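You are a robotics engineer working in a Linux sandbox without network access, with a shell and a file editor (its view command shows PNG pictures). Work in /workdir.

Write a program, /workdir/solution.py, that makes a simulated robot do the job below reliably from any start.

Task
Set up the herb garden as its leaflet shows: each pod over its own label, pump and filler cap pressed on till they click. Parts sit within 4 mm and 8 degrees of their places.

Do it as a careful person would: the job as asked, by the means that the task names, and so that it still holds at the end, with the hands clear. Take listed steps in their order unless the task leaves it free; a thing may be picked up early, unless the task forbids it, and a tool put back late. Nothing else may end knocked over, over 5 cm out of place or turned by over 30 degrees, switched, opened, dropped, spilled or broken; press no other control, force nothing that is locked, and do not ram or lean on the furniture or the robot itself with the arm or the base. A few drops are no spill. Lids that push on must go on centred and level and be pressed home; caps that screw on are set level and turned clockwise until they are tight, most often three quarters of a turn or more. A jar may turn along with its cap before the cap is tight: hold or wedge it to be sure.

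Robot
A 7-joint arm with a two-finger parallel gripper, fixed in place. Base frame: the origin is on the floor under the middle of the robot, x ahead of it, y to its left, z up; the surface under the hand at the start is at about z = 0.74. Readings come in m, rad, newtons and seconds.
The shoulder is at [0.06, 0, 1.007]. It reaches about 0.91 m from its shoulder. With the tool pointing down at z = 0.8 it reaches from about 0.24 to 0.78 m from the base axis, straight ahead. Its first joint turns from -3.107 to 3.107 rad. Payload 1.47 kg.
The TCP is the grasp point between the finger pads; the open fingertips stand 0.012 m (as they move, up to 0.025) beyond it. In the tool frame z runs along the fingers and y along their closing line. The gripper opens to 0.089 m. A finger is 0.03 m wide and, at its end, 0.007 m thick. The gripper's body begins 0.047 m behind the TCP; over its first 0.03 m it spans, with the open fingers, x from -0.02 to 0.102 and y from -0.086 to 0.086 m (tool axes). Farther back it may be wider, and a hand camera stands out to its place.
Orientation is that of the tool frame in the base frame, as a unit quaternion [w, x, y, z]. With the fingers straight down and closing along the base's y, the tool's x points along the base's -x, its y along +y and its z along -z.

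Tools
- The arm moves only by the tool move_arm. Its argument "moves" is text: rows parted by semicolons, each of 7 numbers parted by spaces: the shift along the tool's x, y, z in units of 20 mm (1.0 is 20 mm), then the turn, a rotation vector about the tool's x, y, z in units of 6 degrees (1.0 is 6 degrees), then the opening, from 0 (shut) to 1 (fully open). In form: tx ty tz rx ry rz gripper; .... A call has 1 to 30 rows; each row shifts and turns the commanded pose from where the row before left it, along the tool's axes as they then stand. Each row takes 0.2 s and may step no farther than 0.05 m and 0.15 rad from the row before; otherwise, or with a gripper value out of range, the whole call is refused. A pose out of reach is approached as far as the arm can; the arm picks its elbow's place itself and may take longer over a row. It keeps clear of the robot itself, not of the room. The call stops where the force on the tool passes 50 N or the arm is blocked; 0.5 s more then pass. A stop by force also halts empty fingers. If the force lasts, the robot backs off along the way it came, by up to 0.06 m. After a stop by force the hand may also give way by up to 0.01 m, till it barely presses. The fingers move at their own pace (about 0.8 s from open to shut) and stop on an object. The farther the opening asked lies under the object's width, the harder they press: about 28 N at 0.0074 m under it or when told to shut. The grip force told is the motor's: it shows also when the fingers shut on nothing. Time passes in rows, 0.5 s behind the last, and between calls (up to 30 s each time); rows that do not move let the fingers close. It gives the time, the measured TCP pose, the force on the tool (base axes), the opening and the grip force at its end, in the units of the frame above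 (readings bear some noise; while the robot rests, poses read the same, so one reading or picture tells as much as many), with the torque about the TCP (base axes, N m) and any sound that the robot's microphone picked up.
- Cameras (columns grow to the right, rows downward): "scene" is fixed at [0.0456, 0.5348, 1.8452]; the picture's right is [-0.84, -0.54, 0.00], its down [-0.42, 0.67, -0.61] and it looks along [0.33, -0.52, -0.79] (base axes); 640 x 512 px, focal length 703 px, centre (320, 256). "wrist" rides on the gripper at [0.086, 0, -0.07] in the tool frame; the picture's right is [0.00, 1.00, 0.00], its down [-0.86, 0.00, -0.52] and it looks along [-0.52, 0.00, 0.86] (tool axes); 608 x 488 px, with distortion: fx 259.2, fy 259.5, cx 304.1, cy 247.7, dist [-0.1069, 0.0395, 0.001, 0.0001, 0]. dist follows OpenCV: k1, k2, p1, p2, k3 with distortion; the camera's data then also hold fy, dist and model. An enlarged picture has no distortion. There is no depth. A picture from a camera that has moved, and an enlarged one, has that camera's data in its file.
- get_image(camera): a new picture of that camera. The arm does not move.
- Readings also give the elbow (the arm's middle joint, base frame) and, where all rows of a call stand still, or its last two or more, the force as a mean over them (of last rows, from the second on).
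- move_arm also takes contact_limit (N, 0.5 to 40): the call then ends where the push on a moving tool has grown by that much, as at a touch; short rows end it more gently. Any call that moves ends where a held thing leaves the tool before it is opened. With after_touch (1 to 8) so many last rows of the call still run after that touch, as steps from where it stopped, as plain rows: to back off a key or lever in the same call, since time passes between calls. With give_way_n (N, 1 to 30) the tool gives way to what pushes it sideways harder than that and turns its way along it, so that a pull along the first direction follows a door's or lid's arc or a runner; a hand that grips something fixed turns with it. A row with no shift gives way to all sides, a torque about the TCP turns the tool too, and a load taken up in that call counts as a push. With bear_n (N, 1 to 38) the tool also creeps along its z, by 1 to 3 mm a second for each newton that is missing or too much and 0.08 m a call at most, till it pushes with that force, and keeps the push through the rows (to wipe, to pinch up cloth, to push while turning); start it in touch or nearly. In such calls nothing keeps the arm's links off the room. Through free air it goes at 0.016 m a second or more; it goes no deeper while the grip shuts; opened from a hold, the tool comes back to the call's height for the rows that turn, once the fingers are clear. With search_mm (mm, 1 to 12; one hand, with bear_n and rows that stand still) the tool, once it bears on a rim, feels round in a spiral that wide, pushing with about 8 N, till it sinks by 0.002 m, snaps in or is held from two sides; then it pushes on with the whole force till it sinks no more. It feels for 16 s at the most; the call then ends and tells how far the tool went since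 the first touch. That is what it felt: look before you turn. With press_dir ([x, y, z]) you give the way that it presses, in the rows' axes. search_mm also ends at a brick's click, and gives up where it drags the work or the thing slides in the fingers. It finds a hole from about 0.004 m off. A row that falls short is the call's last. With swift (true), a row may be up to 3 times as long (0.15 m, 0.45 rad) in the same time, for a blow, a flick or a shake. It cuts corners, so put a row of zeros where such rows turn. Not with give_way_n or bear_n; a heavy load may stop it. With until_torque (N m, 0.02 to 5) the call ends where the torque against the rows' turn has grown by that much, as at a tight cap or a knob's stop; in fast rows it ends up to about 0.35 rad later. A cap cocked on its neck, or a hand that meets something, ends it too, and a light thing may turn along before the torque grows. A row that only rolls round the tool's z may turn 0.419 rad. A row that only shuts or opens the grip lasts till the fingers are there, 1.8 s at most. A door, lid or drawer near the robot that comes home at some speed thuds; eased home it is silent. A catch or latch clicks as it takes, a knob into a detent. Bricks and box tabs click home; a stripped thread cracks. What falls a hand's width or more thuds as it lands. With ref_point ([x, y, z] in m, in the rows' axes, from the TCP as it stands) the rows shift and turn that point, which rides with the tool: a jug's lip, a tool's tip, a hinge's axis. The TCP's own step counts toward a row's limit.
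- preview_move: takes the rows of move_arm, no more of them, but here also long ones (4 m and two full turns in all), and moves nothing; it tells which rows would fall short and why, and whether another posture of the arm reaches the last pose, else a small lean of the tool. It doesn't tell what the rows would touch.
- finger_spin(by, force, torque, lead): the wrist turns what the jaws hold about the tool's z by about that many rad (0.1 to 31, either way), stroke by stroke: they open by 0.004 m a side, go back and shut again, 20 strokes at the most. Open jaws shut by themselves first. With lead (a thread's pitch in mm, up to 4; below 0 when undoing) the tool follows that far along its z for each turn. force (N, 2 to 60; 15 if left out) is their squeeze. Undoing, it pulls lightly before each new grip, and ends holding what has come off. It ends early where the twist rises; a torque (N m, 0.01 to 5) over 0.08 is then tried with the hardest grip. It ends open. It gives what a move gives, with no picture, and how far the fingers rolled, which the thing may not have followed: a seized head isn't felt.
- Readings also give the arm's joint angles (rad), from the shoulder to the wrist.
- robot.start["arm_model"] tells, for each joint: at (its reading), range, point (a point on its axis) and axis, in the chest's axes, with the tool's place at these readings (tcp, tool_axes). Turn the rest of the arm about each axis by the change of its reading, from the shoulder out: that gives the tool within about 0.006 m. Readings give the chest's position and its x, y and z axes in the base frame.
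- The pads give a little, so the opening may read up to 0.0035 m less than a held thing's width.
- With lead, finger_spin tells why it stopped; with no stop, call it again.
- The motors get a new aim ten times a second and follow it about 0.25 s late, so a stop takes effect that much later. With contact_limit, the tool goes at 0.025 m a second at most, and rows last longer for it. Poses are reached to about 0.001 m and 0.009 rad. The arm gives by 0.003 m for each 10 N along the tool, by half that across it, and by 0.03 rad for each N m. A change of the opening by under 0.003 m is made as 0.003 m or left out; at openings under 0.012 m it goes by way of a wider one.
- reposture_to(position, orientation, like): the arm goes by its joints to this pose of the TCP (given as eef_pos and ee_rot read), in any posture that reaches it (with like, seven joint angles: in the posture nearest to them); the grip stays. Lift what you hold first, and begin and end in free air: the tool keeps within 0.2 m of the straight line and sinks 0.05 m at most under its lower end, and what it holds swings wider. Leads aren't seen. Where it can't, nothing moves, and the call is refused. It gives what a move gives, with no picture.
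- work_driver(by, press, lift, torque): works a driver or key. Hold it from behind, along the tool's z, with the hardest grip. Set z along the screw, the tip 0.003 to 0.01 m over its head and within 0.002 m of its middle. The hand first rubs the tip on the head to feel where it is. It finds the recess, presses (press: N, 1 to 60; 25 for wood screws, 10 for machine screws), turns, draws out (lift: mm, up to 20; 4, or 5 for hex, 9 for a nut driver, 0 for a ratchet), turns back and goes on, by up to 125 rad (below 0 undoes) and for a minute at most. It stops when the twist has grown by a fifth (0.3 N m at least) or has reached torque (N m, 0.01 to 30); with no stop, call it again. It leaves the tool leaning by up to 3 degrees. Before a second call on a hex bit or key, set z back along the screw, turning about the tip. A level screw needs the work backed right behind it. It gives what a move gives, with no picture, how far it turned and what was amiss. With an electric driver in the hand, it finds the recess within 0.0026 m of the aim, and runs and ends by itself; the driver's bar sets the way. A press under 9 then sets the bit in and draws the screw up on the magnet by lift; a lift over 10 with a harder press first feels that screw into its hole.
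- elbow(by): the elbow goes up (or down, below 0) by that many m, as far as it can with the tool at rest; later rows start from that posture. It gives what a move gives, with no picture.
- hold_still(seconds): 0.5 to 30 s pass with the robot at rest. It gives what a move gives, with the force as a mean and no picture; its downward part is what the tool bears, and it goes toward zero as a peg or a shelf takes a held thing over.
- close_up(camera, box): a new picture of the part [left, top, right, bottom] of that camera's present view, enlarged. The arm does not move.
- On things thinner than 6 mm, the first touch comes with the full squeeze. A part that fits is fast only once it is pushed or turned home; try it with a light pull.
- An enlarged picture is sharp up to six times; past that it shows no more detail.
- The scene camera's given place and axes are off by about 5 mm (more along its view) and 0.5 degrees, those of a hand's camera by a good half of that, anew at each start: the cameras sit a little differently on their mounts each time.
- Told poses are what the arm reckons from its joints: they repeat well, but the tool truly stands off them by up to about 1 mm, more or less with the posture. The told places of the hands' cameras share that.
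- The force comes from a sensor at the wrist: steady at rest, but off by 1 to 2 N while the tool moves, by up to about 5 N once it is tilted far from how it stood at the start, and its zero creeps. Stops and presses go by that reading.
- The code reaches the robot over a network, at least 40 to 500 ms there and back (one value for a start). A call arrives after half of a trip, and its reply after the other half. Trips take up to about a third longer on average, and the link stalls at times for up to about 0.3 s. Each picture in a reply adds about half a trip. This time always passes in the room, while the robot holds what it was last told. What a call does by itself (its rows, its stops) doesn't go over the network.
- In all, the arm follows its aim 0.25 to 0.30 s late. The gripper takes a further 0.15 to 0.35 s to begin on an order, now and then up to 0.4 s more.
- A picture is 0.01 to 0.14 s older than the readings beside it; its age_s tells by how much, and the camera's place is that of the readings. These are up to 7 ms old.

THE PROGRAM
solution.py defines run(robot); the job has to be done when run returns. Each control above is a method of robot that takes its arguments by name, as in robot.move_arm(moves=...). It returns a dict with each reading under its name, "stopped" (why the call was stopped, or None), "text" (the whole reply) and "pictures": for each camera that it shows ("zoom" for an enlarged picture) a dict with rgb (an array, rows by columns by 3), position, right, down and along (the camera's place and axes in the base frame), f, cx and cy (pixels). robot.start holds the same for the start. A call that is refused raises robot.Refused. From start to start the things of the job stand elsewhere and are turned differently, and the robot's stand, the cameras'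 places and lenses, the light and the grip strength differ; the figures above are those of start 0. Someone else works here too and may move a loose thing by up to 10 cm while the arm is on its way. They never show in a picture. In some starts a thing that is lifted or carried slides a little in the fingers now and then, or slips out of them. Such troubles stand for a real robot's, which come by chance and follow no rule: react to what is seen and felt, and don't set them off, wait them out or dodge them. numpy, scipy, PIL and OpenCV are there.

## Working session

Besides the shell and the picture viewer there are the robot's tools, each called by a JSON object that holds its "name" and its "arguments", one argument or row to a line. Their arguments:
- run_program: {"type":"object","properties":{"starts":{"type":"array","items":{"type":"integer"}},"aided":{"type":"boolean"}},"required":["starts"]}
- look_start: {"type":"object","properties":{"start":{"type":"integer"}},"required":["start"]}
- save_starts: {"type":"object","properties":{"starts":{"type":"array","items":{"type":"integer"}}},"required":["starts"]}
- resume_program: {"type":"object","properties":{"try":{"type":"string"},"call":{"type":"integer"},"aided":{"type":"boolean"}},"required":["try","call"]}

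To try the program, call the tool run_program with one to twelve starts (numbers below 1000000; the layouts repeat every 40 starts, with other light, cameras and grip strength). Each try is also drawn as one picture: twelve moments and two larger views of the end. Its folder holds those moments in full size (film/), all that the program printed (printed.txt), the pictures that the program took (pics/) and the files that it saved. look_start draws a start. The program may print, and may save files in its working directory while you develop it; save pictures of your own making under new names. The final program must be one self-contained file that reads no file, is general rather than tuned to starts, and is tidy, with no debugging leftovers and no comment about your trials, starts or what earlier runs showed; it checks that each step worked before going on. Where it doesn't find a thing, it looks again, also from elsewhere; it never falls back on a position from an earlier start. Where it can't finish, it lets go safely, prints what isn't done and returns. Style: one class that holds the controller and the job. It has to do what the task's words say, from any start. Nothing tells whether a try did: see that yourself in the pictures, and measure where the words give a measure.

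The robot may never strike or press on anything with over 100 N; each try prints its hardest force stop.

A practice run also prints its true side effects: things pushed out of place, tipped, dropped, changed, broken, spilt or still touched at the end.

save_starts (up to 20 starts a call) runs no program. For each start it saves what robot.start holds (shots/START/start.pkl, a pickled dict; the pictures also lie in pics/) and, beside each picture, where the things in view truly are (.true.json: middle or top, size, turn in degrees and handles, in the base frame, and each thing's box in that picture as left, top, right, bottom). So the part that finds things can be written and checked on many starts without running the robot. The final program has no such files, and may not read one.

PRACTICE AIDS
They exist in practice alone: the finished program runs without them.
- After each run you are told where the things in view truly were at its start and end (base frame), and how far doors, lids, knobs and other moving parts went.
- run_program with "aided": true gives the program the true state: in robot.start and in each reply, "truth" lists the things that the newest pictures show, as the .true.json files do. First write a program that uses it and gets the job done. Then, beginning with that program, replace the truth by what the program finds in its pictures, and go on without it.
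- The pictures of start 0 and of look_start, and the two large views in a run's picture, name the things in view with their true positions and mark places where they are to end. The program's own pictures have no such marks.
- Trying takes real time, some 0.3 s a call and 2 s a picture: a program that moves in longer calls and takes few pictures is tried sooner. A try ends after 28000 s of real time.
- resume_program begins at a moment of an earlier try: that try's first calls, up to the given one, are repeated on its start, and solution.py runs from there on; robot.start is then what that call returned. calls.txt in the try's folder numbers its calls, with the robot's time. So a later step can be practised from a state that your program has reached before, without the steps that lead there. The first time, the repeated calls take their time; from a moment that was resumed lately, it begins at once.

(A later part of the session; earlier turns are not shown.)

```bash
cd /workdir; cat src/a_head.py src/b_parts.py src/b_class.py src/c_motion.py
```

```text
"""Sets up the herb garden kit in the order of its leaflet.

Parts are found by fitting their outlines to pictures of the hand camera, which is first
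calibrated on the tank. Grips and routes are chosen with a model of the
hand, the arm and the bench. Poses are 4 x 4 matrices; lengths are in metres.
"""
from contextlib import suppress
from itertools import cycle, permutations, product
from types import SimpleNamespace as Record

import cv2
import numpy as np
from numpy.linalg import inv, norm
from scipy.fft import fft2, ifft2
from scipy.ndimage import gaussian_filter, maximum_filter
from scipy.spatial.transform import Rotation

UP = np.array([0.0, 0.0, 1.0])
DOWN = np.diag([-1.0, 1.0, -1.0, 1.0])
FULL_OPENING = 0.0888
HARDEST_PRESS = 47
BOARD_THICKNESS = 0.008
BOARD_LEVEL = 0.74 + BOARD_THICKNESS


def pose(shift=(0, 0, 0), turn=(0, 0, 0)):
    """A pose from a shift and a rotation vector."""
    matrix = np.eye(4)
    matrix[:3, :3] = cv2.Rodrigues(np.array(turn, float))[0]
    matrix[:3, 3] = shift
    return matrix


def spin(degrees):
    return pose(turn=np.radians(degrees) * UP)


def pitch(degrees):
    return pose(turn=(0, np.radians(degrees), 0))


def raised(frame, height):
    return pose(height * UP) @ frame


def carry(frame, points):
    """Points of a frame, given in the frame's parent."""
    return np.asarray(points) @ frame[:3, :3].T + frame[:3, 3]


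def turn_of(frame):
    return Rotation.from_matrix(frame[..., :3, :3]).as_rotvec()


def unit(vectors):
    return vectors / np.maximum(norm(vectors, axis=-1, keepdims=True), 1e-12)


def wrap(angle):
    return (angle + np.pi) % (2 * np.pi) - np.pi


def swing(start, end):
    """The rotation vector of the shortest turn from one direction to another."""
    axis = np.cross(start, end)
    return unit(axis) * np.arctan2(norm(axis), start @ end)


def summits(scores):
    """Where scores that run round a circle have their peaks, the highest first."""
    peaks = np.flatnonzero(scores == maximum_filter(scores, 5, mode="wrap"))
    return peaks[np.argsort(-scores[peaks])]


def tilt_of(frame):
    return np.degrees(np.arccos(np.clip(frame[2, 2], -1, 1)))


def grounded(kind, frame, level):
    """A part's pose, raised or lowered till its lowest point is at a level."""
    return raised(frame, level - carry(frame, SHAPES[kind].edges[:, :3])[:, 2].min())


def box(xs, ys, zs):
    """A solid: its middle's pose, its half sizes and whether it is round about z."""
    low, high = np.sort(np.array([xs, ys, zs], float)).T
    return pose((low + high) / 2), (high - low) / 2, False


def drum(radius, zs, x=0.0, y=0.0):
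    return box((x - radius, x + radius), (y - radius, y + radius), zs)[:2] + (True,)


def placed(frame, solids):
    return [(frame @ middle, half, rounded) for middle, half, rounded in solids]


def distance(points, solids):
    """How far points lie outside the nearest of the solids; below zero inside."""
    nearest = np.full(points.shape[:-1], 1.0)
    for middle, half, rounded in solids:
        over = abs((points - middle[:3, 3]) @ middle[:3, :3])
        if rounded:
            over[..., 0], over[..., 1] = np.hypot(over[..., 0], over[..., 1]), -1
        over -= half
        gap = norm(np.maximum(over, 0), axis=-1) + np.minimum(over.max(-1), 0)
        nearest = np.minimum(nearest, gap)
    return nearest


def hidden(points, eye, solids):
    """Which points have one of the solids between them and the eye."""
    if not solids:
        return np.zeros(len(points), bool)
    middles, halves, rounded = (np.array(column) for column in zip(*solids))
    start = (points - middles[:, None, :3, 3]) @ middles[:, :3, :3]
    ray = (eye - points) @ middles[:, :3, :3] + 1e-9
    near, far = (-halves[:, None] - start) / ray, (halves[:, None] - start) / ray
    enter, leave = np.minimum(near, far).max(2), np.maximum(near, far).min(2)
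    square = (ray[..., :2] ** 2).sum(2)
    closest = -(start[..., :2] * ray[..., :2]).sum(2) / square
    inside = closest ** 2 - ((start[..., :2] ** 2).sum(2) - halves[:, :1] ** 2) / square
    chord = np.where(rounded[:, None], np.sqrt(np.maximum(inside, 0)), np.inf)
    enter, leave = np.maximum(enter, closest - chord), np.minimum(leave, closest + chord)
    return (np.maximum(enter, 0) + 0.001 / norm(eye - points, axis=1) < np.minimum(leave, 1)).any(0)


def balls(solids):
    """Balls (x, y, z, radius) that stand in for solids when clearances are worked out."""
    found = []
    for middle, half, rounded in solids:
        radius = half.min()
        steps = [np.linspace(radius - h, h - radius, 1 + int(np.ceil(
            2 * (h - radius) / max(1.5 * radius, 0.008) - 1e-6))) for h in half]
        inner = np.array(list(product(*steps)))
        if rounded:
            inner[:, :2] /= np.maximum(norm(inner[:, :2], axis=1, keepdims=True)
                                       / (half[0] - radius + 1e-9), 1)
        else:
            corners = np.array(list(product((-1, 1), repeat=3))) * (half - radius / 5)
            found.append(np.c_[carry(middle, corners), np.full(8, radius / 5)])
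        found.append(np.c_[carry(middle, inner), np.full(len(inner), radius)])
    return np.vstack(found)


def tip_reach(opening):
    """How far the fingertips stand beyond the TCP; the fingers swing on 55 mm links."""
    return np.sqrt(0.055 ** 2 - (0.0355 - (FULL_OPENING - opening) / 2) ** 2) - 0.0298


def finger_solids(opening):
    tip, solids = tip_reach(opening), []
    knuckle = np.array([0.046 + 0.39 * opening, -0.036 - 0.35 * opening])
    for side in (-1, 1):
        face = side * opening / 2
        solids += [box((-0.0155, 0.0155), (face, face + side * 0.007), (tip - 0.039, tip)),
                   box((-0.009, 0.009), (face + side * 0.006, face + side * 0.014),
                       (tip - 0.039, tip - 0.008)),
                   box((-0.014, 0.014), (face + side * 0.003, face + side * 0.018),
                       (tip - 0.06, tip - 0.038)),
                   box((-0.007, 0.007), (face + side * 0.014, side * (knuckle[0] + 0.007)),
                       (knuckle[1] - 0.012, (knuckle[1] + tip - 0.03) / 2))]
    return solids


HAND_BODY = [box((-0.027, 0.027), (-0.051, 0.051), (-0.1, -0.047)),
             box((-0.036, 0.036), (-0.05, 0.05), (-0.15, -0.095)),
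             box((-0.057, -0.03), (-0.022, 0.022), (-0.12, -0.08)),
             drum(0.04, (-0.29, -0.13))]
HAND_CAMERA = [box((0.076, 0.108), (-0.014, 0.014), (-0.098, -0.061)),
               box((0.04, 0.085), (-0.008, 0.008), (-0.125, -0.09))]
CAMERA = pose((0.086, 0, -0.07)) @ pitch(-31.1) @ spin(90)


def hand_solids(*openings):
    """The hand with its fingers at each of the openings."""
    return sum(map(finger_solids, openings), HAND_BODY + HAND_CAMERA)


def line(start, end, shade=0, count=10):
    """Samples of an edge: place, direction, and shade (1: brighter to its left, -1: darker)."""
    start, end = np.array(start, float), np.array(end, float)
    places = start + np.outer(np.linspace(0.08, 0.92, count), end - start)
    return np.c_[places, np.tile(unit(end - start), (count, 1)), np.full(count, shade)]


def rectangle(xs, ys, z, shade=0, spacing=0.008):
    corners = np.array([(xs[0], ys[0], z), (xs[1], ys[0], z), (xs[1], ys[1], z), (xs[0], ys[1], z)])
    return np.vstack([line(a, b, shade, max(5, int(norm(b - a) / spacing)))
                      for a, b in zip(corners, np.roll(corners, -1, 0))])


def circle(radius, z, shade=0, x=0.0, y=0.0, count=40):
    angle = np.arange(count) * 2 * np.pi / count
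    cos, sin, one = np.cos(angle), np.sin(angle), np.ones(count)
    return np.c_[x + radius * cos, y + radius * sin, z * one, -sin, cos, 0 * one, shade * one]


def flanks(profile, eye):
    """Samples of the lines along which a round part's sides turn away from the eye."""
    samples, bearing = [np.empty((0, 7))], np.arctan2(eye[1], eye[0])
    for (r0, z0), (r1, z1) in zip(profile, profile[1:]):
        cos = (r0 + (r1 - r0) * (eye[2] - z0) / max(z1 - z0, 1e-9)) / np.hypot(eye[0], eye[1])
        if z1 - z0 > 0.004 and abs(cos) < 1:
            for angle in (bearing - np.arccos(cos), bearing + np.arccos(cos)):
                out = np.array([np.cos(angle), np.sin(angle), 0])
                samples.append(line(r0 * out + z0 * UP, r1 * out + z1 * UP, 0, 2 + int((z1 - z0) / 0.004)))
    return np.vstack(samples)


def tints(colours):
    """Warmth, greenness and lightness; the first two hardly change with the amount of light."""
    return np.log(colours + 6) @ np.float32([[1, -0.68, 1 / 3], [0, 1, 1 / 3], [-1, -0.32, 1 / 3]])


def grip(point, width, depth, lean=0, side=0.0, turn=0, cost=0.0):
    """A hold with a point of the part so deep between the pads and so far off their middle."""
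    tool = (pose(point) @ spin(turn) @ pitch(lean) @ DOWN
            @ pose((side, 0, depth - tip_reach(width))))
    return Record(tool=tool, point=np.array(point), width=width, rough=False,
                  cost=cost + abs(lean) / 40 + abs(side) / 0.05)


def fitting(grips, solids):
    """Those grips in which the hand does not run into the part itself, the cheapest first."""
    hands = {width: balls(hand_solids(width + 0.002)) for width in {hold.width for hold in grips}}
    return sorted((hold for hold in grips if (distance(carry(hold.tool, hands[hold.width][:, :3]), solids)
                                              > hands[hold.width][:, 3]).all()), key=lambda hold: hold.cost)


def rough_grips(shape, frame):
    """Grips across a part as it happens to lie, only good for getting it out of a tight spot."""
    body, grips = balls(shape.solids), []
    for yaw, lean, depth in product(range(0, 360, 20), (0, 25, 50), (0.006, -0.002)):
        axes = inv(frame) @ pose(carry(frame, shape.middle)) @ spin(yaw) @ pitch(lean)
        x, y, z = carry(inv(axes), body[:, :3]).T
        between = (abs(x) < 0.0155 + body[:, 3]) & (z + body[:, 3] > -depth)
        low, high = (y - body[:, 3])[between].min(initial=1), (y + body[:, 3])[between].max(initial=-1)
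        if 0 < high - low < 0.075:
            hold = grip((0, (low + high) / 2, 0), round(high - low + 0.001, 3), depth,
                        cost=8 + lean / 40 + 100 * (high - low) - 300 * depth)
            hold.tool, hold.point, hold.rough = axes @ hold.tool, carry(axes, hold.point), True
            grips.append(hold)
    return fitting(grips, shape.solids)


def leaning_grips(height, width, cost=0.0):
    return [grip((0, 0, height), width, depth, sign * lean, side, cost=cost)
            for lean, sign in product(range(15, 136, 15), (1, -1))
            for depth, side in ((0.008, 0), (0.006, 0.011), (0.006, -0.011))]


def angular(solids, edges, tint, grips=(), turns=(0,), twist=3.0):
    """A part made of blocks."""
    middle = np.average([solid[0][:3, 3] for solid in solids], 0, [solid[1].prod() for solid in solids])
    edges = np.vstack(edges)
    return Record(solids=solids, core=solids, profile=[], round=False, edges=edges, tint=tint, turns=turns,
                  grips=fitting(grips, solids), middle=middle, twist=twist,
                  radius=norm(edges[:, :3] - middle, axis=1).max())


def turned(profile, rings, tint, grips):
    """A part that is round about its z, from radii and heights in millimetres."""
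    profile, solids, core = np.array(profile) / 1000, [], []
    for (r0, z0), (r1, z1) in zip(profile, profile[1:]):
        if z1 > z0:
            solids.append(drum(max(r0, r1), (z0, z1)))
            cuts = np.linspace((r0, z0), (r1, z1), 2 + int(min(abs(r1 - r0), z1 - z0) / 0.001))
            core += [drum(min(a[0], b[0]) - 0.0002, (a[1], b[1])) for a, b in zip(cuts, cuts[1:])]
    shape = angular(solids, [circle(r / 1000, z / 1000, count=int(12 + 1.5 * r)) for r, z in rings],
                    tint, grips, range(0, 360, 15), 12)
    shape.profile, shape.core, shape.round = profile, core, True
    return shape


def pod(tint):
    return turned([(11.5, 0), (14.8, 30), (14.8, 55)], [(11.5, 0), (14.8, 55), (12.8, 55)], tint,
                  [grip((0, 0, 0.049), 0.03, 0.006)] + leaning_grips(0.048, 0.03)
                  + leaning_grips(0.036, 0.03, 1.0))


# Colours: the middle and the half range of warmth, greenness and lightness beside the board's.
BLACK = (-0.05, 0, -2.0), (0.3, 0.12, 1.45)
WHITE = (0, 0, 0.3), (0.2, 0.03, 0.9)

# The kit, in the tank's frame: the origin lies under the tank's middle, x points to its socket.
PEG, CUP, NECK, SOCKET = (-0.018, -0.095), (0.026, -0.116), (-0.02, -0.112), (0.072, 0.0)
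HOLES = (0.095, 0.025, -0.045)
LAMP_BLOCKS = (((-0.092, -0.0538), (-0.109, 0.109), (0.001, 0.015)),
               ((-0.054, -0.014), (-0.0116, 0.0116), (0.0004, 0.0156)),
               ((-0.0146, 0.0146), (-0.0146, 0.0146), (0.0004, 0.0275)))
SHAPES = {
    "tank": angular(
        [box((-0.055, 0.055), (-0.15, 0.15), (0, 0.008)), box((0.054, 0.09), (-0.018, 0.018), (0, 0.059)),
         box((-0.055, -0.048), (-0.15, 0.15), (0, 0.059)), box((0.048, 0.055), (-0.15, 0.15), (0, 0.059)),
         box((-0.055, 0.055), (-0.15, -0.143), (0, 0.059)), box((-0.055, 0.055), (0.143, 0.15), (0, 0.059)),
         drum(0.0135, (0, 0.03), *CUP)],
        [rectangle((-0.055, 0.055), (-0.15, 0.15), 0.0595, 1),
         rectangle((-0.0515, 0.0515), (-0.1465, 0.1465), 0.0595, -1),
         rectangle((-0.055, 0.055), (-0.15, 0.15), 0, spacing=0.02),
         rectangle((0.0627, 0.0813), (-0.0093, 0.0093), 0.06, -1),
         rectangle((0.054, 0.09), (-0.018, 0.018), 0.06)[:15], circle(0.0105, 0.03, -1, *CUP, 20)], WHITE),
    "deck": angular(
        [box((-0.0505, 0.0505), (-0.1455, 0.1455), (0, 0.006)), drum(0.012, (0, 0.014), *NECK),
         box((-0.0435, -0.0365), (-0.03, 0.01), (0, 0.026))],
        [rectangle((-0.0505, 0.0505), (-0.1455, 0.1455), 0.006), circle(0.009, 0.014, -1, *NECK, 24),
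         circle(0.005, 0.006, 0, *CUP, 12)] + [circle(0.0208, 0.006, 0, 0, y, 30) for y in HOLES],
        ((-0.08, 0.052, 0), (0.2, 0.03, 0.9)),
        [grip((-0.04, -0.01, height), 0.007, 0.007, lean, turn=turn, cost=cost)
         for height, cost in ((0.016, 0), (0.021, 0.6)) for turn in (90, 270)
         for lean in (0, 15, -15, 30, -30)], twist=0.7),
    "lamp": angular(
        [box(*sides) for sides in LAMP_BLOCKS],
        [rectangle(xs, ys, z, spacing=min(0.008, ys[1] / 4)) for xs, ys, zs in LAMP_BLOCKS[::2] for z in zs]
        + [line((-0.053, y, z), (-0.015, y, z)) for y, z in product(*LAMP_BLOCKS[1][1:])], WHITE,
        [grip(point, width, 0.005, lean, side, turn + flip, cost)
         for point, width, turn, cost in (((-0.034, 0, 0.0085), 0.024, 0, 0), ((0, 0, 0.021), 0.029, 0, 3),
                                          *(((-0.073, y, 0.0095), 0.039, 90, 35 * abs(y))
                                            for y in (0.032, -0.032, 0.065, -0.065, 0.09, -0.09)))
         for flip in (0, 180)
         for lean, side in ((0, 0), *((sign * lean, sign * side) for sign in (1, -1) for lean, side in
                                      ((10, 0.002), (18, 0.011), (30, 0.011), (45, 0.012), (60, 0.012))))]),
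< truncated 2 characters >  "post": angular(
        [box((-0.009, 0.009), (-0.009, 0.009), (0.001, 0.188))],
        [rectangle((-half, half), (-half, half), z, spacing=0.0015)
         for half, z in ((0.009, 0.001), (0.009, 0.188), (0.0075, 0.19))]
        + [line((x, y, 0), (x, y, 0.19), count=16) for x, y in product((-0.009, 0.009), repeat=2)],
        ((0.05, 0, 0), (0.25, 0.04, 0.9)),
        [grip((0, 0, 0.175), 0.018, 0.015)] + leaning_grips(0.17, 0.018), range(0, 360, 90)),
    "pump": turned([(15, 0.4), (15, 26), (13, 28), (4, 28), (4, 36)], [(15, 0.4), (15, 26), (13, 28), (4, 36)], BLACK,
                   [grip((0, 0, 0.02), 0.03, 0.008)] + leaning_grips(0.02, 0.03)),
    "float": turned([(8.8, 0), (9.8, 2), (9.8, 26), (3, 31), (3, 74.5), (0.9, 78)],
                    [(8.8, 0), (9.8, 2), (9.8, 26), (3, 74.5), (0.9, 78)], ((1.05, -0.55, 0), (0.55, 0.3, 2)),
                    [grip((0, 0, 0.07), 0.006, 0.007)] + leaning_grips(0.07, 0.006)
                    + leaning_grips(0.018, 0.0196, 1.0)),
    "basket": turned([(15, 0), (20, 38.5), (26, 38.5), (26, 40), (20, 40), (20, 50)],
                     [(15, 0), (26, 38.5), (26, 40), (20, 50), (17, 50)], BLACK,
                     [grip((0, 0, 0.046), 0.04, 0.0045)] + leaning_grips(0.039, 0.052, 0.3)),
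    "basil": pod(((0.22, 0.5, 0), (0.4, 0.3, 2))),
    "sage": pod(((-0.12, -0.33, 0), (0.35, 0.17, 2))),
    "dill": pod(((1.25, 0.17, 0), (0.55, 0.15, 2))),
    "dome": turned([(24.2, 0), (24.2, 21.5), (21, 28), (12, 31)], [(24.2, 0), (24.2, 21.5), (21, 28)],
                   ((-0.1, 0.085, 0.2), (0.3, 0.055, 1)),
                   [grip((0, 0, 0.015), 0.048, 0.007)] + leaning_grips(0.017, 0.048)),
    "cap": turned([(16, 0), (16, 14), (14, 16)], [(12.5, 0), (16, 0), (16, 14), (14, 16)], ((-0.85, 0.16, 0), (0.45, 0.17, 2)),
                  [grip((0, 0, 0.01), 0.032, 0.006)] + leaning_grips(0.012, 0.032)),
}
BOARD = box((-0.25, 0.13), (-0.37, 0.37), (-BOARD_THICKNESS, 0))
TABLE = box((-0.8, 0.6), (-1.2, 1.2), (-0.1, -BOARD_THICKNESS))
POST_STAND = pose((-0.1, -0.2, 0))
STAND_BLOCK = placed(POST_STAND, [box((-0.018, 0.018), (-0.018, 0.018), (0, 0.024))])[0]
LEAFLET_FOOT = pose((0.18, 0.03, -BOARD_THICKNESS))
LEAFLET = placed(pitch(30), [box((-0.001, 0.03), (-0.215, 0.215), (-0.02, 0.3))])
SURROUNDINGS = [box((0.19, 0.6), (-1, 1), (0, 0.1)), box((-0.3, 0.6), (0.4, 1), (0, 0.1)),
                box((-0.3, 0.6), (-1, -0.43), (0, 0.1))]
ROBOT_COLUMN = [drum(0.07, (0.6, 0.9), 0.06), drum(0.095, (0.88, 1.07), 0.06)]
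UNEXPLORED = box((0.15, 1), (-1, 1), (0.6, 0.96))



def step(kind, owner, place, mouth, sight=(0, 0, 0.025), drops=(0,), press=None, play=0.0004):
    """A part's place on its owner, how high above that it enters, and how to get it there."""
    return Record(kind=kind, owner=owner, place=pose(place), mouth=mouth, sight=np.array(sight),
                  drops=drops, press=press, play=play, catch=0.0045 if press else min(0.01, 0.6 * mouth), part=None, detours=0)


def leaflet_steps(tank, herbs):
    falls = (0, 0.003, 0.006, 0.01)
    deck = step("deck", tank, (0, 0, 0.052), 0.034, (-0.09, 0, 0.03))
    deck.catch = 0.0045
    baskets = [step("basket", deck, (0, y, -0.032), 0.038, drops=falls, play=0.002) for y in HOLES]
    post = step("post", tank, (*SOCKET, 0.022), 0.038)
    return [step("pump", tank, (*PEG, 0.008), 0.008, press=(0.017, 0.028)),
            step("float", tank, (*CUP, 0.008), 0.022), deck, *baskets,
            *(step(herb, basket, (0, 0, 0.0035), 0.0465, drops=falls, play=0.002) for herb, basket in zip(herbs, baskets)),
            *(step("dome", basket, (0, 0, 0.0412), 0.018, drops=falls[:3]) for basket in baskets),
            step("cap", deck, (*NECK, 0.006), 0.008, press=(0.0, 0.016)),
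            post, step("lamp", post, (0, 0, 0.168), 0.022, (0, 0, 0.04))]


HERBS = ("basil", "sage", "dill")
KIT = ("post", "deck", "lamp", "cap", "float", *HERBS, *["dome"] * 3, *["basket"] * 3, "pump")

UPRIGHT, FALLEN = (0,), (88, 72, 45, 20, 180)

# How far a fit may shift (m) and turn (rad) a part, along and about its axes.
ANY_WAY = (0.01, 0.01, 0.01, 0.3, 0.3, 0.3)
LEVEL = (0.01, 0.01, 0.0005, 0.001, 0.001, 0.1)
NUDGED = (0.002, 0.002, 0.0001, 0.001, 0.001, 0.02)
IN_THE_FINGERS = (0.0004, 0.0005, 0.003, 0.015, 0.07, 0.015)

Setback = RuntimeError


class HerbGarden:
    """The controller and the job."""

    def __init__(self, robot):
        self.robot = robot
        self.clicked = False
        self.opening = FULL_OPENING
        self.held = self.hold = self.in_hand = self.taken_at = self.bench = self.step = None
        self.spacings = cycle((0.15, 0.19, 0.12, 0.17))
        self.tank = Record(kind="tank", frame=None, seated=True)
        self.parts = [self.tank] + [Record(kind=kind, frame=None, seated=False) for kind in KIT]
        self.leaflet, self.steps, self.false_finds, self.bumps = LEAFLET_FOOT, [], [], []
        self.correction, self.balance = np.eye(4), np.zeros(3, np.float32)
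        self.note(robot.start)

    # ---- The arm ----

    def note(self, reply):
        """Takes over the readings of a reply."""
        w, x, y, z = reply["ee_rot"]
        self.tool = pose(reply["eef_pos"], Rotation.from_quat([x, y, z, w]).as_rotvec())
        self.joints = np.array(reply["joint angles"])
        self.width, self.squeeze = reply["width"], reply["gripper_force"]
        self.force = np.array(reply["wrist_force"])
        self.clicked |= any(sound in str(reply.get("heard")) for sound in ("snap", "click"))
        return reply

    def chain(self, joints):
        """The tool's poses and the joints' places and axes for rows of joint angles."""
        model = self.robot.start["arm_model"]
        frames = np.tile(pose(self.robot.start["chest position"]), (len(joints), 1, 1))
        places, axes = [], []
        for point, axis, angle in zip(np.array(model["point"]), np.array(model["axis"]),
                                      (joints - model["at"]).T):
            places.append(frames[:, :3, :3] @ point + frames[:, :3, 3])
            axes.append(frames[:, :3, :3] @ axis)
            step = np.tile(np.eye(4), (len(joints), 1, 1))
            step[:, :3, :3] = Rotation.from_rotvec(np.outer(angle, axis)).as_matrix()
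            step[:, :3, 3] = point - step[:, :3, :3] @ point
            frames = frames @ step
        tool = pose(model["tcp"], Rotation.from_matrix(np.array(model["tool_axes"]).T).as_rotvec())
        return frames @ tool, np.stack(places, 1), np.stack(axes, 1)

    def postures(self, tools):
        """Joint angles with the elbow on top for tool poses, and how much room the joints keep."""
        bearing = np.arctan2(tools[:, 1, 3], tools[:, 0, 3] - 0.06)
        heading = np.array([self.heading(tool)[0] for tool in tools])
        joints = np.tile([0.0, 0.2, 0.0, 1.6, 0.0, 1.35, 0.0], (len(tools), 1))
        joints[:, 0], joints[:, 6] = bearing, wrap(np.pi + bearing - heading)
        for _ in range(25):
            reached, places, axes = self.chain(joints)
            error = np.c_[tools[:, :3, 3] - reached[:, :3, 3],
                          0.3 * turn_of(tools @ inv(reached))]
            lever = np.cross(axes, reached[:, None, :3, 3] - places)
            slope = np.concatenate([lever, 0.3 * axes], 2)
            slope[:, 2] = 0
            step = (slope @ np.linalg.solve(slope.transpose(0, 2, 1) @ slope + 1e-4 * np.eye(6),
                                            error[..., None]))[..., 0]
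            joints += step / np.maximum(abs(step).max(1, keepdims=True) / 0.4, 1)
            joints[:, 3] = np.maximum(joints[:, 3], 0.35)
        joints[:, 6] = wrap(joints[:, 6])
        low, high = np.array(self.robot.start["arm_model"]["range"]).T
        low[3], low[5] = 0.58, 0.15
        room = np.minimum(joints - low, high - joints).min(1)
        return joints, np.where(norm(error, axis=1) < 0.002, room, -1.0)

    @staticmethod
    def heading(tool):
        """A tool pose's turn about the vertical, and the lean that follows it."""
        lean = swing(-UP, tool[:3, 2])
        return turn_of(pose(turn=-lean) @ tool @ DOWN)[2], lean

    def arm_clearance(self, joints, solids):
        places = self.chain(joints)[1]
        share = np.linspace(0, 1, 7)[:, None]
        forearm = places[:, None, 3] * (1 - share) + places[:, None, 5] * share
        return distance(forearm, solids).min(1) - 0.06

    @staticmethod
    def gaps(tools, shape, solids):
        """The gap between balls that ride with the tool and each solid, for each tool pose."""
        points = shape[:, :3] @ tools[:, :3, :3].transpose(0, 2, 1) + tools[:, None, :3, 3]
        hubs, reach = points.mean(1), norm(shape[:, :3] - shape[:, :3].mean(0), axis=1) + shape[:, 3]
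        gaps = np.full((len(tools), len(solids)), 0.03)
        for column, solid in enumerate(solids):
            near = distance(hubs, [solid]) < reach.max() + 0.03
            gaps[near, column] = (distance(points[near], [solid]) - shape[:, 3]).min(1, initial=0.03)
        return gaps

    def send(self, tools, opening=None, rests=0, **options):
        """Moves through tool poses, one a row; gives why the arm stopped, if it did."""
        if opening is not None:
            self.opening = float(np.clip(opening, 0, FULL_OPENING))
        steps = [inv(a) @ b for a, b in zip([self.tool] + tools, tools)] + [np.eye(4)] * rests
        rows = [" ".join(f"{value:.4f}" for value in [*step[:3, 3] / 0.02, *turn_of(step) / np.radians(6),
                                                      self.opening / FULL_OPENING]) for step in steps]
        for first in range(0, len(rows), 30):
            reply = self.note(self.robot.move_arm(moves="; ".join(rows[first:first + 30]), **options))
            if reply["stopped"] or "out of reach" in reply["text"]:
                return reply["stopped"] or "out of reach"
        return None

    def between(self, start, end, stride, whole_turns=0):
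        """Evenly spaced tool poses from one pose to another."""
        (first, first_lean), (last, last_lean) = self.heading(start), self.heading(end)
        turn = wrap(last - first) + 2 * np.pi * whole_turns
        shift = end[:3, 3] - start[:3, 3]
        count = int(max(norm(shift) / stride, (abs(turn) + norm(last_lean - first_lean)) / 0.135)) + 1
        return [pose(start[:3, 3] + share * shift, first_lean + share * (last_lean - first_lean))
                @ pose(turn=(first + share * turn) * UP) @ DOWN
                for share in np.arange(1, count + 1) / count]

    def straight(self, goal, stride=0.02, **options):
        return self.send(self.between(self.tool, goal, stride), **options)

    def centre(self, point, target, play):
        """Takes out what a move has left of the sideways error of a point that rides with the tool."""
        for _ in range(4):
            error = (target - carry(self.tool, point)) * (1, 1, 0)
            if norm(error) < play or self.send([pose(0.7 * error) @ self.tool], rests=1):
                break

    def set_fingers(self, opening):
        self.send([], opening, rests=1)

    def within_reach(self, tool):
        """A pose, shifted towards the middle of the arm's range as far as it takes to reach it."""
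        outward = tool[:3, 3] * (1, 1, 0)
        way = unit(outward) * np.sign(0.45 - norm(outward))
        tools = np.array([pose(way * shift) @ tool for shift in np.arange(0, 0.4, 0.015)])
        return tools[np.minimum(self.postures(tools)[1], 0.08).argmax()]

    def routes(self, goal):
        """Ways up, across and down to a pose, the lowest first."""
        start = self.tool
        joints = self.postures(np.array([start, goal]))[0]
        roll = self.joints[6] + wrap(joints[0, 6] - self.joints[6])
        turn = joints[1, 0] - joints[0, 0] - joints[1, 6] + roll
        shortest = wrap(self.heading(goal)[0] - self.heading(start)[0])
        whole_turns = round((turn - shortest) / (2 * np.pi))
        stride = 0.04 if self.held is None else 0.025
        lowest = max(start[2, 3], goal[2, 3])
        for height in np.arange(lowest, max(lowest + 0.01, 1.25), 0.03):
            corners = [self.within_reach(raised(end, height - end[2, 3])) for end in (start, goal)]
            yield (self.between(start, corners[0], stride) + corners[:1]
                   + self.between(*corners, stride, whole_turns) + corners[1:]
                   + self.between(corners[1], goal, stride))

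    def clear_route(self, goal, opening):
        """The lowest route to a pose that keeps well clear of everything."""
        solids = self.obstacles()
        shape = balls(hand_solids(self.width, opening) if self.held is None else
                      hand_solids(self.width) + placed(self.in_hand, SHAPES[self.held.kind].solids))
        ends = self.gaps(np.array([self.tool, goal]), shape, solids).min(0)
        wanted, best = np.minimum(0.02, ends - 0.001), (np.inf, None)
        for route in self.routes(goal):
            tools = np.array(route)
            halves = tools.copy()
            halves[1:, :3, 3] = (tools[1:, :3, 3] + tools[:-1, :3, 3]) / 2
            gaps = self.gaps(np.concatenate([tools, halves]), shape, solids).min(0)
            lack = (wanted - gaps).max()
            if lack >= best[0] or (gaps < np.minimum(0.002, wanted)).any():
                continue
            joints, room = self.postures(tools)
            lack = max(lack, 0.01 - self.arm_clearance(joints, solids[len(ROBOT_COLUMN):]).min())
            lack += 0.01 * (room.min() < -0.05)
            best = min(best, (lack, route), key=lambda option: option[0])
            if lack <= 0:
                break
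        if best[0] > 0.03:
            raise Setback("no clear route")
        return best[1]

    def go(self, goal, opening):
        """Follows a clear route; gives why the arm stopped short, if it did."""
        for _ in range(3):
            stopped = self.send(self.clear_route(goal, opening), opening, rests=1)
            if stopped != "out of reach":
                break
        return stopped

    def raise_elbow(self):
        """The elbow wanders sideways as the arm moves; this brings it back on top, high over the bench."""
        for _ in range(4):
            if not self.go(self.within_reach(raised(self.tool, 1.22 - self.tool[2, 3])), self.opening):
                break
        x, y, z, w = Rotation.from_matrix(self.tool[:3, :3]).as_quat()
        with suppress(self.robot.Refused):
            self.note(self.robot.reposture_to(position=self.tool[:3, 3].tolist(), orientation=[w, x, y, z],
                                              like=self.postures(self.tool[None])[0][0].tolist()))

    def travel(self, goal, opening=None):
        if abs(self.joints[2]) > (0.6 if self.held is None else 1.3):
            self.raise_elbow()
        stopped = self.go(goal, self.opening if opening is None else opening)
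        if stopped or norm(self.tool[:3, 3] - goal[:3, 3]) > 0.01:
            raise Setback(f"the arm did not get there ({stopped})")
```

```bash
cd /workdir; cat src/d_vision.py
```

```text
    # ---- Seeing ----

    def photograph(self, points):
        """A view of the hand camera, enlarged to take in the points."""
        lens = self.robot.start["pictures"]["wrist"]
        size, local = np.array(lens["rgb"].shape[1::-1]), carry(inv(self.tool @ CAMERA), points).reshape(-1, 3)
        slopes = np.clip(local[:, :2] / np.maximum(local[:, 2:], 0.01), -0.8, (0.8, 0.6))
        low, high = lens["f"] * np.array([slopes.min(0), slopes.max(0)]) + (lens["cx"], lens["cy"])
        half = np.clip(((high - low + 40) / size).max(), 0.25, 0.75) * size / 2
        middle = np.clip((low + high) / 2, half + 1, size - half - 1)
        reply = self.robot.close_up(camera="wrist", box=[int(side) for side in (*middle - half, *middle + half)])
        return self.view_of(reply["pictures"]["zoom"])

    def view_of(self, picture):
        told = np.eye(4)
        told[:3] = np.array([picture[key] for key in ("right", "down", "along", "position")]).T
        return Record(rgb=cv2.GaussianBlur(picture["rgb"].astype(np.float32), (0, 0), 0.9), told=told,
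                      f=picture["f"], centre=np.array([picture["cx"], picture["cy"]]) - 0.5,
                      hand=placed(self.tool, finger_solids(self.width) + HAND_BODY[:1]))

    def pixels(self, view, points):
        local = carry(inv(view.told @ self.correction), points)
        return (view.f * local[..., :2] / np.maximum(local[..., 2:], 1e-3) + view.centre).astype(np.float32)

    def sample(self, view, image, points):
        """A picture's values where rows of points show in it."""
        return cv2.remap(image, self.pixels(view, points), None, cv2.INTER_LINEAR,
                         borderMode=cv2.BORDER_REPLICATE)

    def in_sight(self, view, points, solids):
        pixels = self.pixels(view, points)
        inside = ((pixels > 4) & (pixels < np.array(view.rgb.shape[1::-1]) - 5)).all(1)
        inside[inside] = ~hidden(points[inside], (view.told @ self.correction)[:3, 3], solids + view.hand)
        return inside

    def likeness(self, colours, kind):
        """How much colours look like those of a part, from 0 to 1."""
        middle, spread = np.float32(SHAPES[kind].tint)
        return 1 / (1 + (((tints(colours) - self.balance - middle) / spread) ** 2).sum(-1) ** 3)

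    def balance_colours(self, views):
        """Takes the colour cast from the white things and the wooden board, which fill the views."""
        values = np.vstack([tints(view.rgb[::4, ::4]).reshape(-1, 3) for view in views])
        values = values[(abs(values[:, 1]) < 0.13) & (values[:, 2] > np.median(values[:, 2]) - 0.4)]
        whites = np.arange(-0.3, 0.7, 0.01)
        counts = [[np.count_nonzero(abs(values[:, 0] - white - more) < 0.05) for white in whites]
                  for more in (0, 0.46)]
        white = whites[np.prod(counts, 0, float).argmax()]
        board = values[abs(values[:, 0] - white - 0.46) < 0.1]
        self.balance = np.float32(np.median(board, 0) - (0.46, 0, 0))

    def edges_seen(self, view, kind, frame, solids):
        """A part's edges in a view: places, directions, normals, shades and the side the part is on."""
        shape, eye = SHAPES[kind], (inv(frame) @ view.told @ self.correction)[:3, 3]
        edges = np.vstack([shape.edges, flanks(shape.profile, eye)])
        edges = edges[self.in_sight(view, carry(frame, edges[:, :3]), solids)]
        edges = edges[~hidden(edges[:, :3], eye, shape.core)]
        places, directions, shades = edges[:, :3], edges[:, 3:6], edges[:, 6]
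        normals = unit(np.cross(eye - places, directions))
        left, right = (hidden(2 * (places + offset * normals) - eye, eye, shape.core)
                       for offset in (0.0015, -0.0015))
        return (carry(frame, places), directions @ frame[:3, :3].T, normals @ frame[:3, :3].T,
                shades, left.astype(float) - right)

    def measure(self, view, kind, frame, solids, span):
        """How far, along their normals, the picture shows a part's edges from where they are expected."""
        places, directions, normals, shades, sides = self.edges_seen(view, kind, frame, solids)
        if not len(places):
            return np.empty((0, 9))
        pixel = norm(places - view.told[:3, 3], axis=1) / view.f
        step = np.maximum(span / 8, 0.7 * pixel)
        shifts = np.outer(step, np.arange(-13, 14))
        across = places[:, None] + shifts[..., None] * normals[:, None]
        colours = np.mean([self.sample(view, view.rgb, across + (along * pixel[:, None] * directions)[:, None])
                           for along in (-2, 0, 2)], 0)
        rise = (2 * (colours[:, 4:-2] - colours[:, 2:-4]) + colours[:, 5:-1] - colours[:, 1:-5]) / 3
        slope = norm(rise, axis=2)
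        contrast = slope / (colours[:, 3:-3].mean(2) + 40)
        like = self.likeness(colours, kind)
        fitting = 1 + 2 * np.maximum(sides[:, None] * (like[:, 6:] - like[:, :-6]), -0.4)
        peaks = (slope >= np.roll(slope, 1, 1)) & (slope > np.roll(slope, -1, 1)) & (contrast > 0.025)
        peaks[:, [0, -1]] = False
        merit = (peaks * (rise[..., 2] * shades[:, None] >= 0) * np.minimum(contrast, 0.5) ** 0.5 * fitting
                 * np.exp(-(shifts[:, 3:-3] / (span + 1.5 * pixel[:, None])) ** 2))
        rows, best = np.arange(len(places)), np.clip(merit.argmax(1), 1, 19)
        before, top, after = (slope[rows, best + beside] for beside in (-1, 0, 1))
        between = np.clip(0.5 * (before - after) / np.minimum(before - 2 * top + after, -1e-6), -1, 1)
        offsets = np.where(merit.max(1) > 0.01, (best - 10 + between) * step, 1.0)
        return np.c_[places, normals, offsets, pixel, sides]

    def fit(self, kind, frame, views, solids, slack=ANY_WAY, span=0.006, axes=None, calibrate=False):
        """Shifts and turns a part till its edges lie on the pictures'; also gives the share that do."""
        axes = frame @ pose(SHAPES[kind].middle) if axes is None else axes
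        stiffness = 1 / np.r_[slack, np.repeat([0.003, 0.006] if calibrate else 1e-7, 6 // (1 + calibrate))] ** 2
        relative, correction, total = inv(axes) @ frame, self.correction, np.zeros(12)
        for span in np.geomspace(span, 0.0008, 6):
            slopes, found = [], [self.measure(view, kind, frame, solids, span) for view in views]
            for view, edges in zip(views, found):
                slopes.append(np.hstack([sign * np.c_[edges[:, 3:6] @ base[:3, :3], np.cross(
                    edges[:, :3] - base[:3, 3], edges[:, 3:6]) @ base[:3, :3]]
                    for sign, base in ((1, axes @ pose(total[:3])), (-1, view.told))]))
            slopes, (offsets, pixel) = np.vstack(slopes), np.vstack(found)[:, 6:8].T
            noise, step = 0.0003 + 0.6 * pixel, np.zeros(12)
            for _ in range(5):
                misses = offsets - slopes @ step
                weights = (0.4 / noise / (1 + (misses / (noise + span / 2)) ** 2)) ** 2
                step = np.linalg.solve(slopes.T * weights @ slopes + np.diag(stiffness),
                                       slopes.T @ (weights * offsets) - stiffness * total)
            total += step
            frame = axes @ pose(total[:3], total[3:6]) @ relative
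            self.correction = correction @ pose(total[6:9], total[9:])
        return frame, np.count_nonzero(abs(misses) < 1.5 * noise) / (len(misses) + 5)

    def agreement(self, kind, frame, views, solids, shifts=np.zeros((1, 3))):
        """How much more a part's colour shows inside its outline than outside, for each shift."""
        depths = (0.0015, 0.004) if SHAPES[kind].radius < 0.1 else (0.003, 0.009)
        total, count = np.zeros(len(shifts)), 10
        for view in views:
            places, _, normals, _, sides = self.edges_seen(view, kind, frame, solids)
            places, inward = places[sides != 0] + shifts[:, None], (normals * sides[:, None])[sides != 0]
            count += len(inward)
            for depth, sign in product(depths if len(inward) else (), (1, -1)):
                total += sign * self.sample(view, self.map_of(view, kind), places + sign * depth * inward).sum(1) / 2
        return total / count

    def map_of(self, view, kind):
        maps = view.__dict__.setdefault("maps", {})
        if kind not in maps:
            maps[kind] = self.likeness(view.rgb, kind)
        return maps[kind]

    def spots(self, kind, views, area):
        """Places about a frame where the views agree on a patch of the part's colour, best first."""
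        shape = SHAPES[kind]
        grid = carry(area, np.mgrid[-0.34:0.26:0.004, -0.52:0.52:0.004, 0.005:0.1:0.015].T)
        rows = grid.reshape(-1, *grid.shape[2:])
        votes, voters = np.zeros(rows.shape[:2]), 0.7
        for view in views:
            pixels = self.pixels(view, rows)
            inside = ((pixels > 0) & (pixels < view.rgb.shape[1::-1])).all(-1)
            votes += inside * self.sample(view, self.map_of(view, kind), rows)
            voters += inside
        votes, size = (votes / voters).reshape(grid.shape[:3]), min(shape.radius, 0.07) / 0.004
        votes = gaussian_filter(votes, (0, size / 3, size / 3)) - gaussian_filter(votes, (0, size, size))
        peaks = (votes == maximum_filter(votes, (5, size, size))) & (votes > 0.02)
        return grid[peaks][np.argsort(-votes[peaks])]

    def poses_near(self, kind, spot, tilts, views, solids):
        """For each tilt, a round part's likeliest poses about a spot, resting on what lies beneath."""
        below = spot - np.outer(np.arange(0.002, 0.12, 0.002), UP)
        ground = max(below[distance(below, solids) < 0, 2], default=BOARD_LEVEL)
        shifts = np.mgrid[-0.012:0.013:0.004, -0.012:0.013:0.004, -0.006:0.007:0.006].reshape(3, -1).T
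        views = [view for view in views if self.in_sight(view, spot[None], []).any()]
        found = []
        for tilt in tilts:
            frames = [grounded(kind, pose(spot) @ spin(yaw) @ pitch(tilt) @ pose(-SHAPES[kind].middle), ground)
                      for yaw in range(0, 360, 360 if tilt % 180 == 0 else 12 if tilt > 60 else 30)]
            scores = np.array([self.agreement(kind, frame, views, solids, shifts) for frame in frames])
            found += [pose(shifts[scores[peak].argmax()]) @ frames[peak] for peak in summits(scores.max(1))[:2]]
        return found

    def plausibility(self, kind, frame, solids):
        """How well a round part could be resting in a pose: not askew, afloat or inside something."""
        steady = np.interp(tilt_of(frame), (8, 25, 55, 70, 100, 150), (1, 0.92, 0.85, 0.97, 0.97, 0.85))
        if self.step is not None and norm((frame - self.seat_of(self.step))[:2, 3]) < 0.012:
            return steady
        body = balls(placed(frame, SHAPES[kind].solids))
        gap = (distance(body[:, :3], solids) - body[:, 3]).min()
        return steady * np.interp(gap, (-0.016, -0.007, 0.006, 0.025), (0.4, 1, 1, 0.7))

    def judge(self, kind, frames, views, solids):
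        """The best fit of a part from several starting poses, with its quality from 0 to 1."""
        shape, best = SHAPES[kind], Record(quality=0, support=0, frame=None)
        fits = [self.fit(kind, frame, views, solids) for frame in frames]
        overturn = pose(2 * shape.middle) @ pitch(180)
        fits += ([self.fit(kind, frame, views, solids) for frame, support in fits if 0.55 < support < 0.85]
                 + [self.fit(kind, frame @ overturn, views, solids) for frame, support in fits
                    if shape.round and support > 0.55 and tilt_of(frame) > 25])
        for frame, support in fits:
            quality = support * 0.8 ** sum(kind == other and norm(frame[:3, 3] - place) < 0.015
                                           for other, place in self.false_finds)
            if shape.round and quality > best.quality:
                quality *= (1 + self.agreement(kind, frame, views, solids)[0]) / 2
                quality *= self.plausibility(kind, frame, solids)
            if quality > best.quality:
                best = Record(quality=quality, frame=frame, support=support)
        return best

    def candidates(self, part, views, solids):
        """Lists of poses that a part may be in, the likeliest and the quickest to try first."""
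        kind = part.kind
        if part.frame is not None:
            yield [part.frame]
        if kind == "post":
            yield [self.bench @ POST_STAND]
        if SHAPES[kind].round:
            spots = self.spots(kind, views, self.bench)
            spots = spots[distance(spots, solids) > -0.002]
            for tilts, first, last in ((UPRIGHT, 0, 12), (FALLEN, 0, 4), (UPRIGHT, 12, 40), (FALLEN, 4, 12)):
                for spot in spots[first:last]:
                    yield self.poses_near(kind, spot, tilts, views, solids)
        else:
            rest = pitch(90) @ pose((-0.009, 0, 0)) if kind == "post" else np.eye(4)
            for height in (0, 0.03, 0.06):
                yield self.outlines(kind, views, raised(self.bench, height), rest)[:4]
        if self.step is not None and kind == self.step.kind:
            yield [self.seat_of(self.step)]

    def find(self, part, views):
        """Finds a part in the views, among the things that are not known to be something else."""
        solids, best = self.obstacles(part), Record(quality=0.33, support=0, frame=None)
        for frames in self.candidates(part, views, solids):
            best = max(best, self.judge(part.kind, frames, views, solids), key=lambda found: found.quality)
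            if best.quality > (0.45 if part.kind == "post" else 0.6):
                break
        part.frame = best.frame
        return best

    def outlines(self, kind, views, area, rest=np.eye(4)):
        """Poses on a level at which a large part's top edges match the views', best first."""
        cell, edges = 0.002, SHAPES[kind].edges
        edges = np.c_[carry(rest, edges[:, :3]), edges[:, 3:6] @ rest[:3, :3].T]
        level = np.quantile(edges[:, 2], 0.65)
        edges = edges[abs(edges[:, 2] - level) < 0.002]
        grid = carry(area, np.mgrid[-0.45:0.3495:cell, -0.64:0.6395:cell, level:level + 1][..., 0].transpose(1, 2, 0))
        field, voters = 0, 0.5
        for view in views:
            plan = cv2.GaussianBlur(np.log(self.sample(view, view.rgb, grid) + 20), (0, 0), 0.6)
            along_x, along_y = np.gradient(plan, axis=(0, 1))
            doubled = ((along_x + 1j * along_y) ** 2).mean(2)
            pixels = self.pixels(view, grid)
            inside = ((pixels > 0) & (pixels < view.rgb.shape[1::-1])).all(-1)
            field, voters = field + inside * doubled / (abs(doubled) + 0.03 ** 2), voters + inside
        spectrum, merits, frames = fft2(gaussian_filter(field / voters, 0.7)), [], []
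        for yaw in range(0, 360, 3):
            places, directions = carry(spin(yaw), edges[:, :3]), carry(spin(yaw), edges[:, 3:6])
            pattern = np.zeros(field.shape, np.complex64)
            np.add.at(pattern, tuple(np.round(places[:, :2] / cell).astype(int).T),
                      -(directions[:, 0] + 1j * directions[:, 1]) ** 2)
            scores = ifft2(spectrum * fft2(pattern).conj()).real
            best = np.unravel_index(scores.argmax(), scores.shape)
            merits.append(scores[best])
            frames.append(pose(grid[best] - area[:3, 3] - level * UP) @ area @ spin(yaw) @ rest)
        return [frames[peak] for peak in summits(np.array(merits))]

    def calibrate(self, tank, views):
        """Finds how the camera sits on the hand from views of the tank, the first two from opposite sides."""
        first, second = (self.outlines("tank", [view], tank)[0] for view in views[:2])
        tank = pose((second - first)[:3, 3] / 2) @ first
        rays = unit(carry(inv(views[0].told), [carry(frame, 0.06 * UP) for frame in (first, tank)]))
        self.correction = self.correction @ pose(turn=swing(*rays))
        for used, span in ((views[:2], 0.004), (views, 0.004), (views, 0.002)):
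            tank, support = self.fit("tank", tank, used, [], LEVEL, span, calibrate=True)
        return tank, support

    def read_labels(self, views):
        """The herbs in the order of the holes, by the colours of the labels on the tank's front."""
        scores = np.zeros((len(HOLES), len(HERBS)))
        for (hole, y), view in product(enumerate(HOLES), views):
            patch = np.mgrid[-0.0552:0, y - 0.023:y + 0.024:0.002, 0.029:0.042:0.002].reshape(3, -1).T
            patch = carry(self.tank.frame, patch)
            patch = patch[self.in_sight(view, patch, self.obstacles())]
            if len(patch):
                scores[hole] += [self.sample(view, self.map_of(view, herb), patch[None]).sum() for herb in HERBS]
        order = max(permutations(range(3)), key=lambda order: scores[range(3), order].sum())
        if np.count_nonzero(scores[range(3), order] > 20) < 2:
            raise Setback("the labels cannot be read")
        return [HERBS[herb] for herb in order]

    def find_leaflet(self, views):
        """Finds where the leaning leaflet stands: there its print looks the same in all the views."""
        face = carry(pitch(30), np.mgrid[0:1, -0.2:0.2:0.0015, 0.005:0.1:0.0015][:, 0].T)
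        prints = [np.log(view.rgb[..., 1] + 20) for view in views]
        prints = [np.clip(picture - cv2.GaussianBlur(picture, (0, 0), 4), -0.2, 0.2) for picture in prints]
        feet = [LEAFLET_FOOT @ pose((shift, 0, 0)) @ spin(yaw)
                for shift in np.arange(-0.04, 0.05, 0.002) for yaw in np.arange(-6, 7, 1.5)]
        scores = []
        for foot in feet:
            seen = np.array([cv2.remap(picture, self.pixels(view, carry(self.bench @ foot, face)), None,
                                       cv2.INTER_LINEAR) for view, picture in zip(views, prints)])
            scores.append((seen.sum(0) ** 2).sum() / (seen ** 2).sum())
        self.leaflet = feet[np.argmax(scores)]
```

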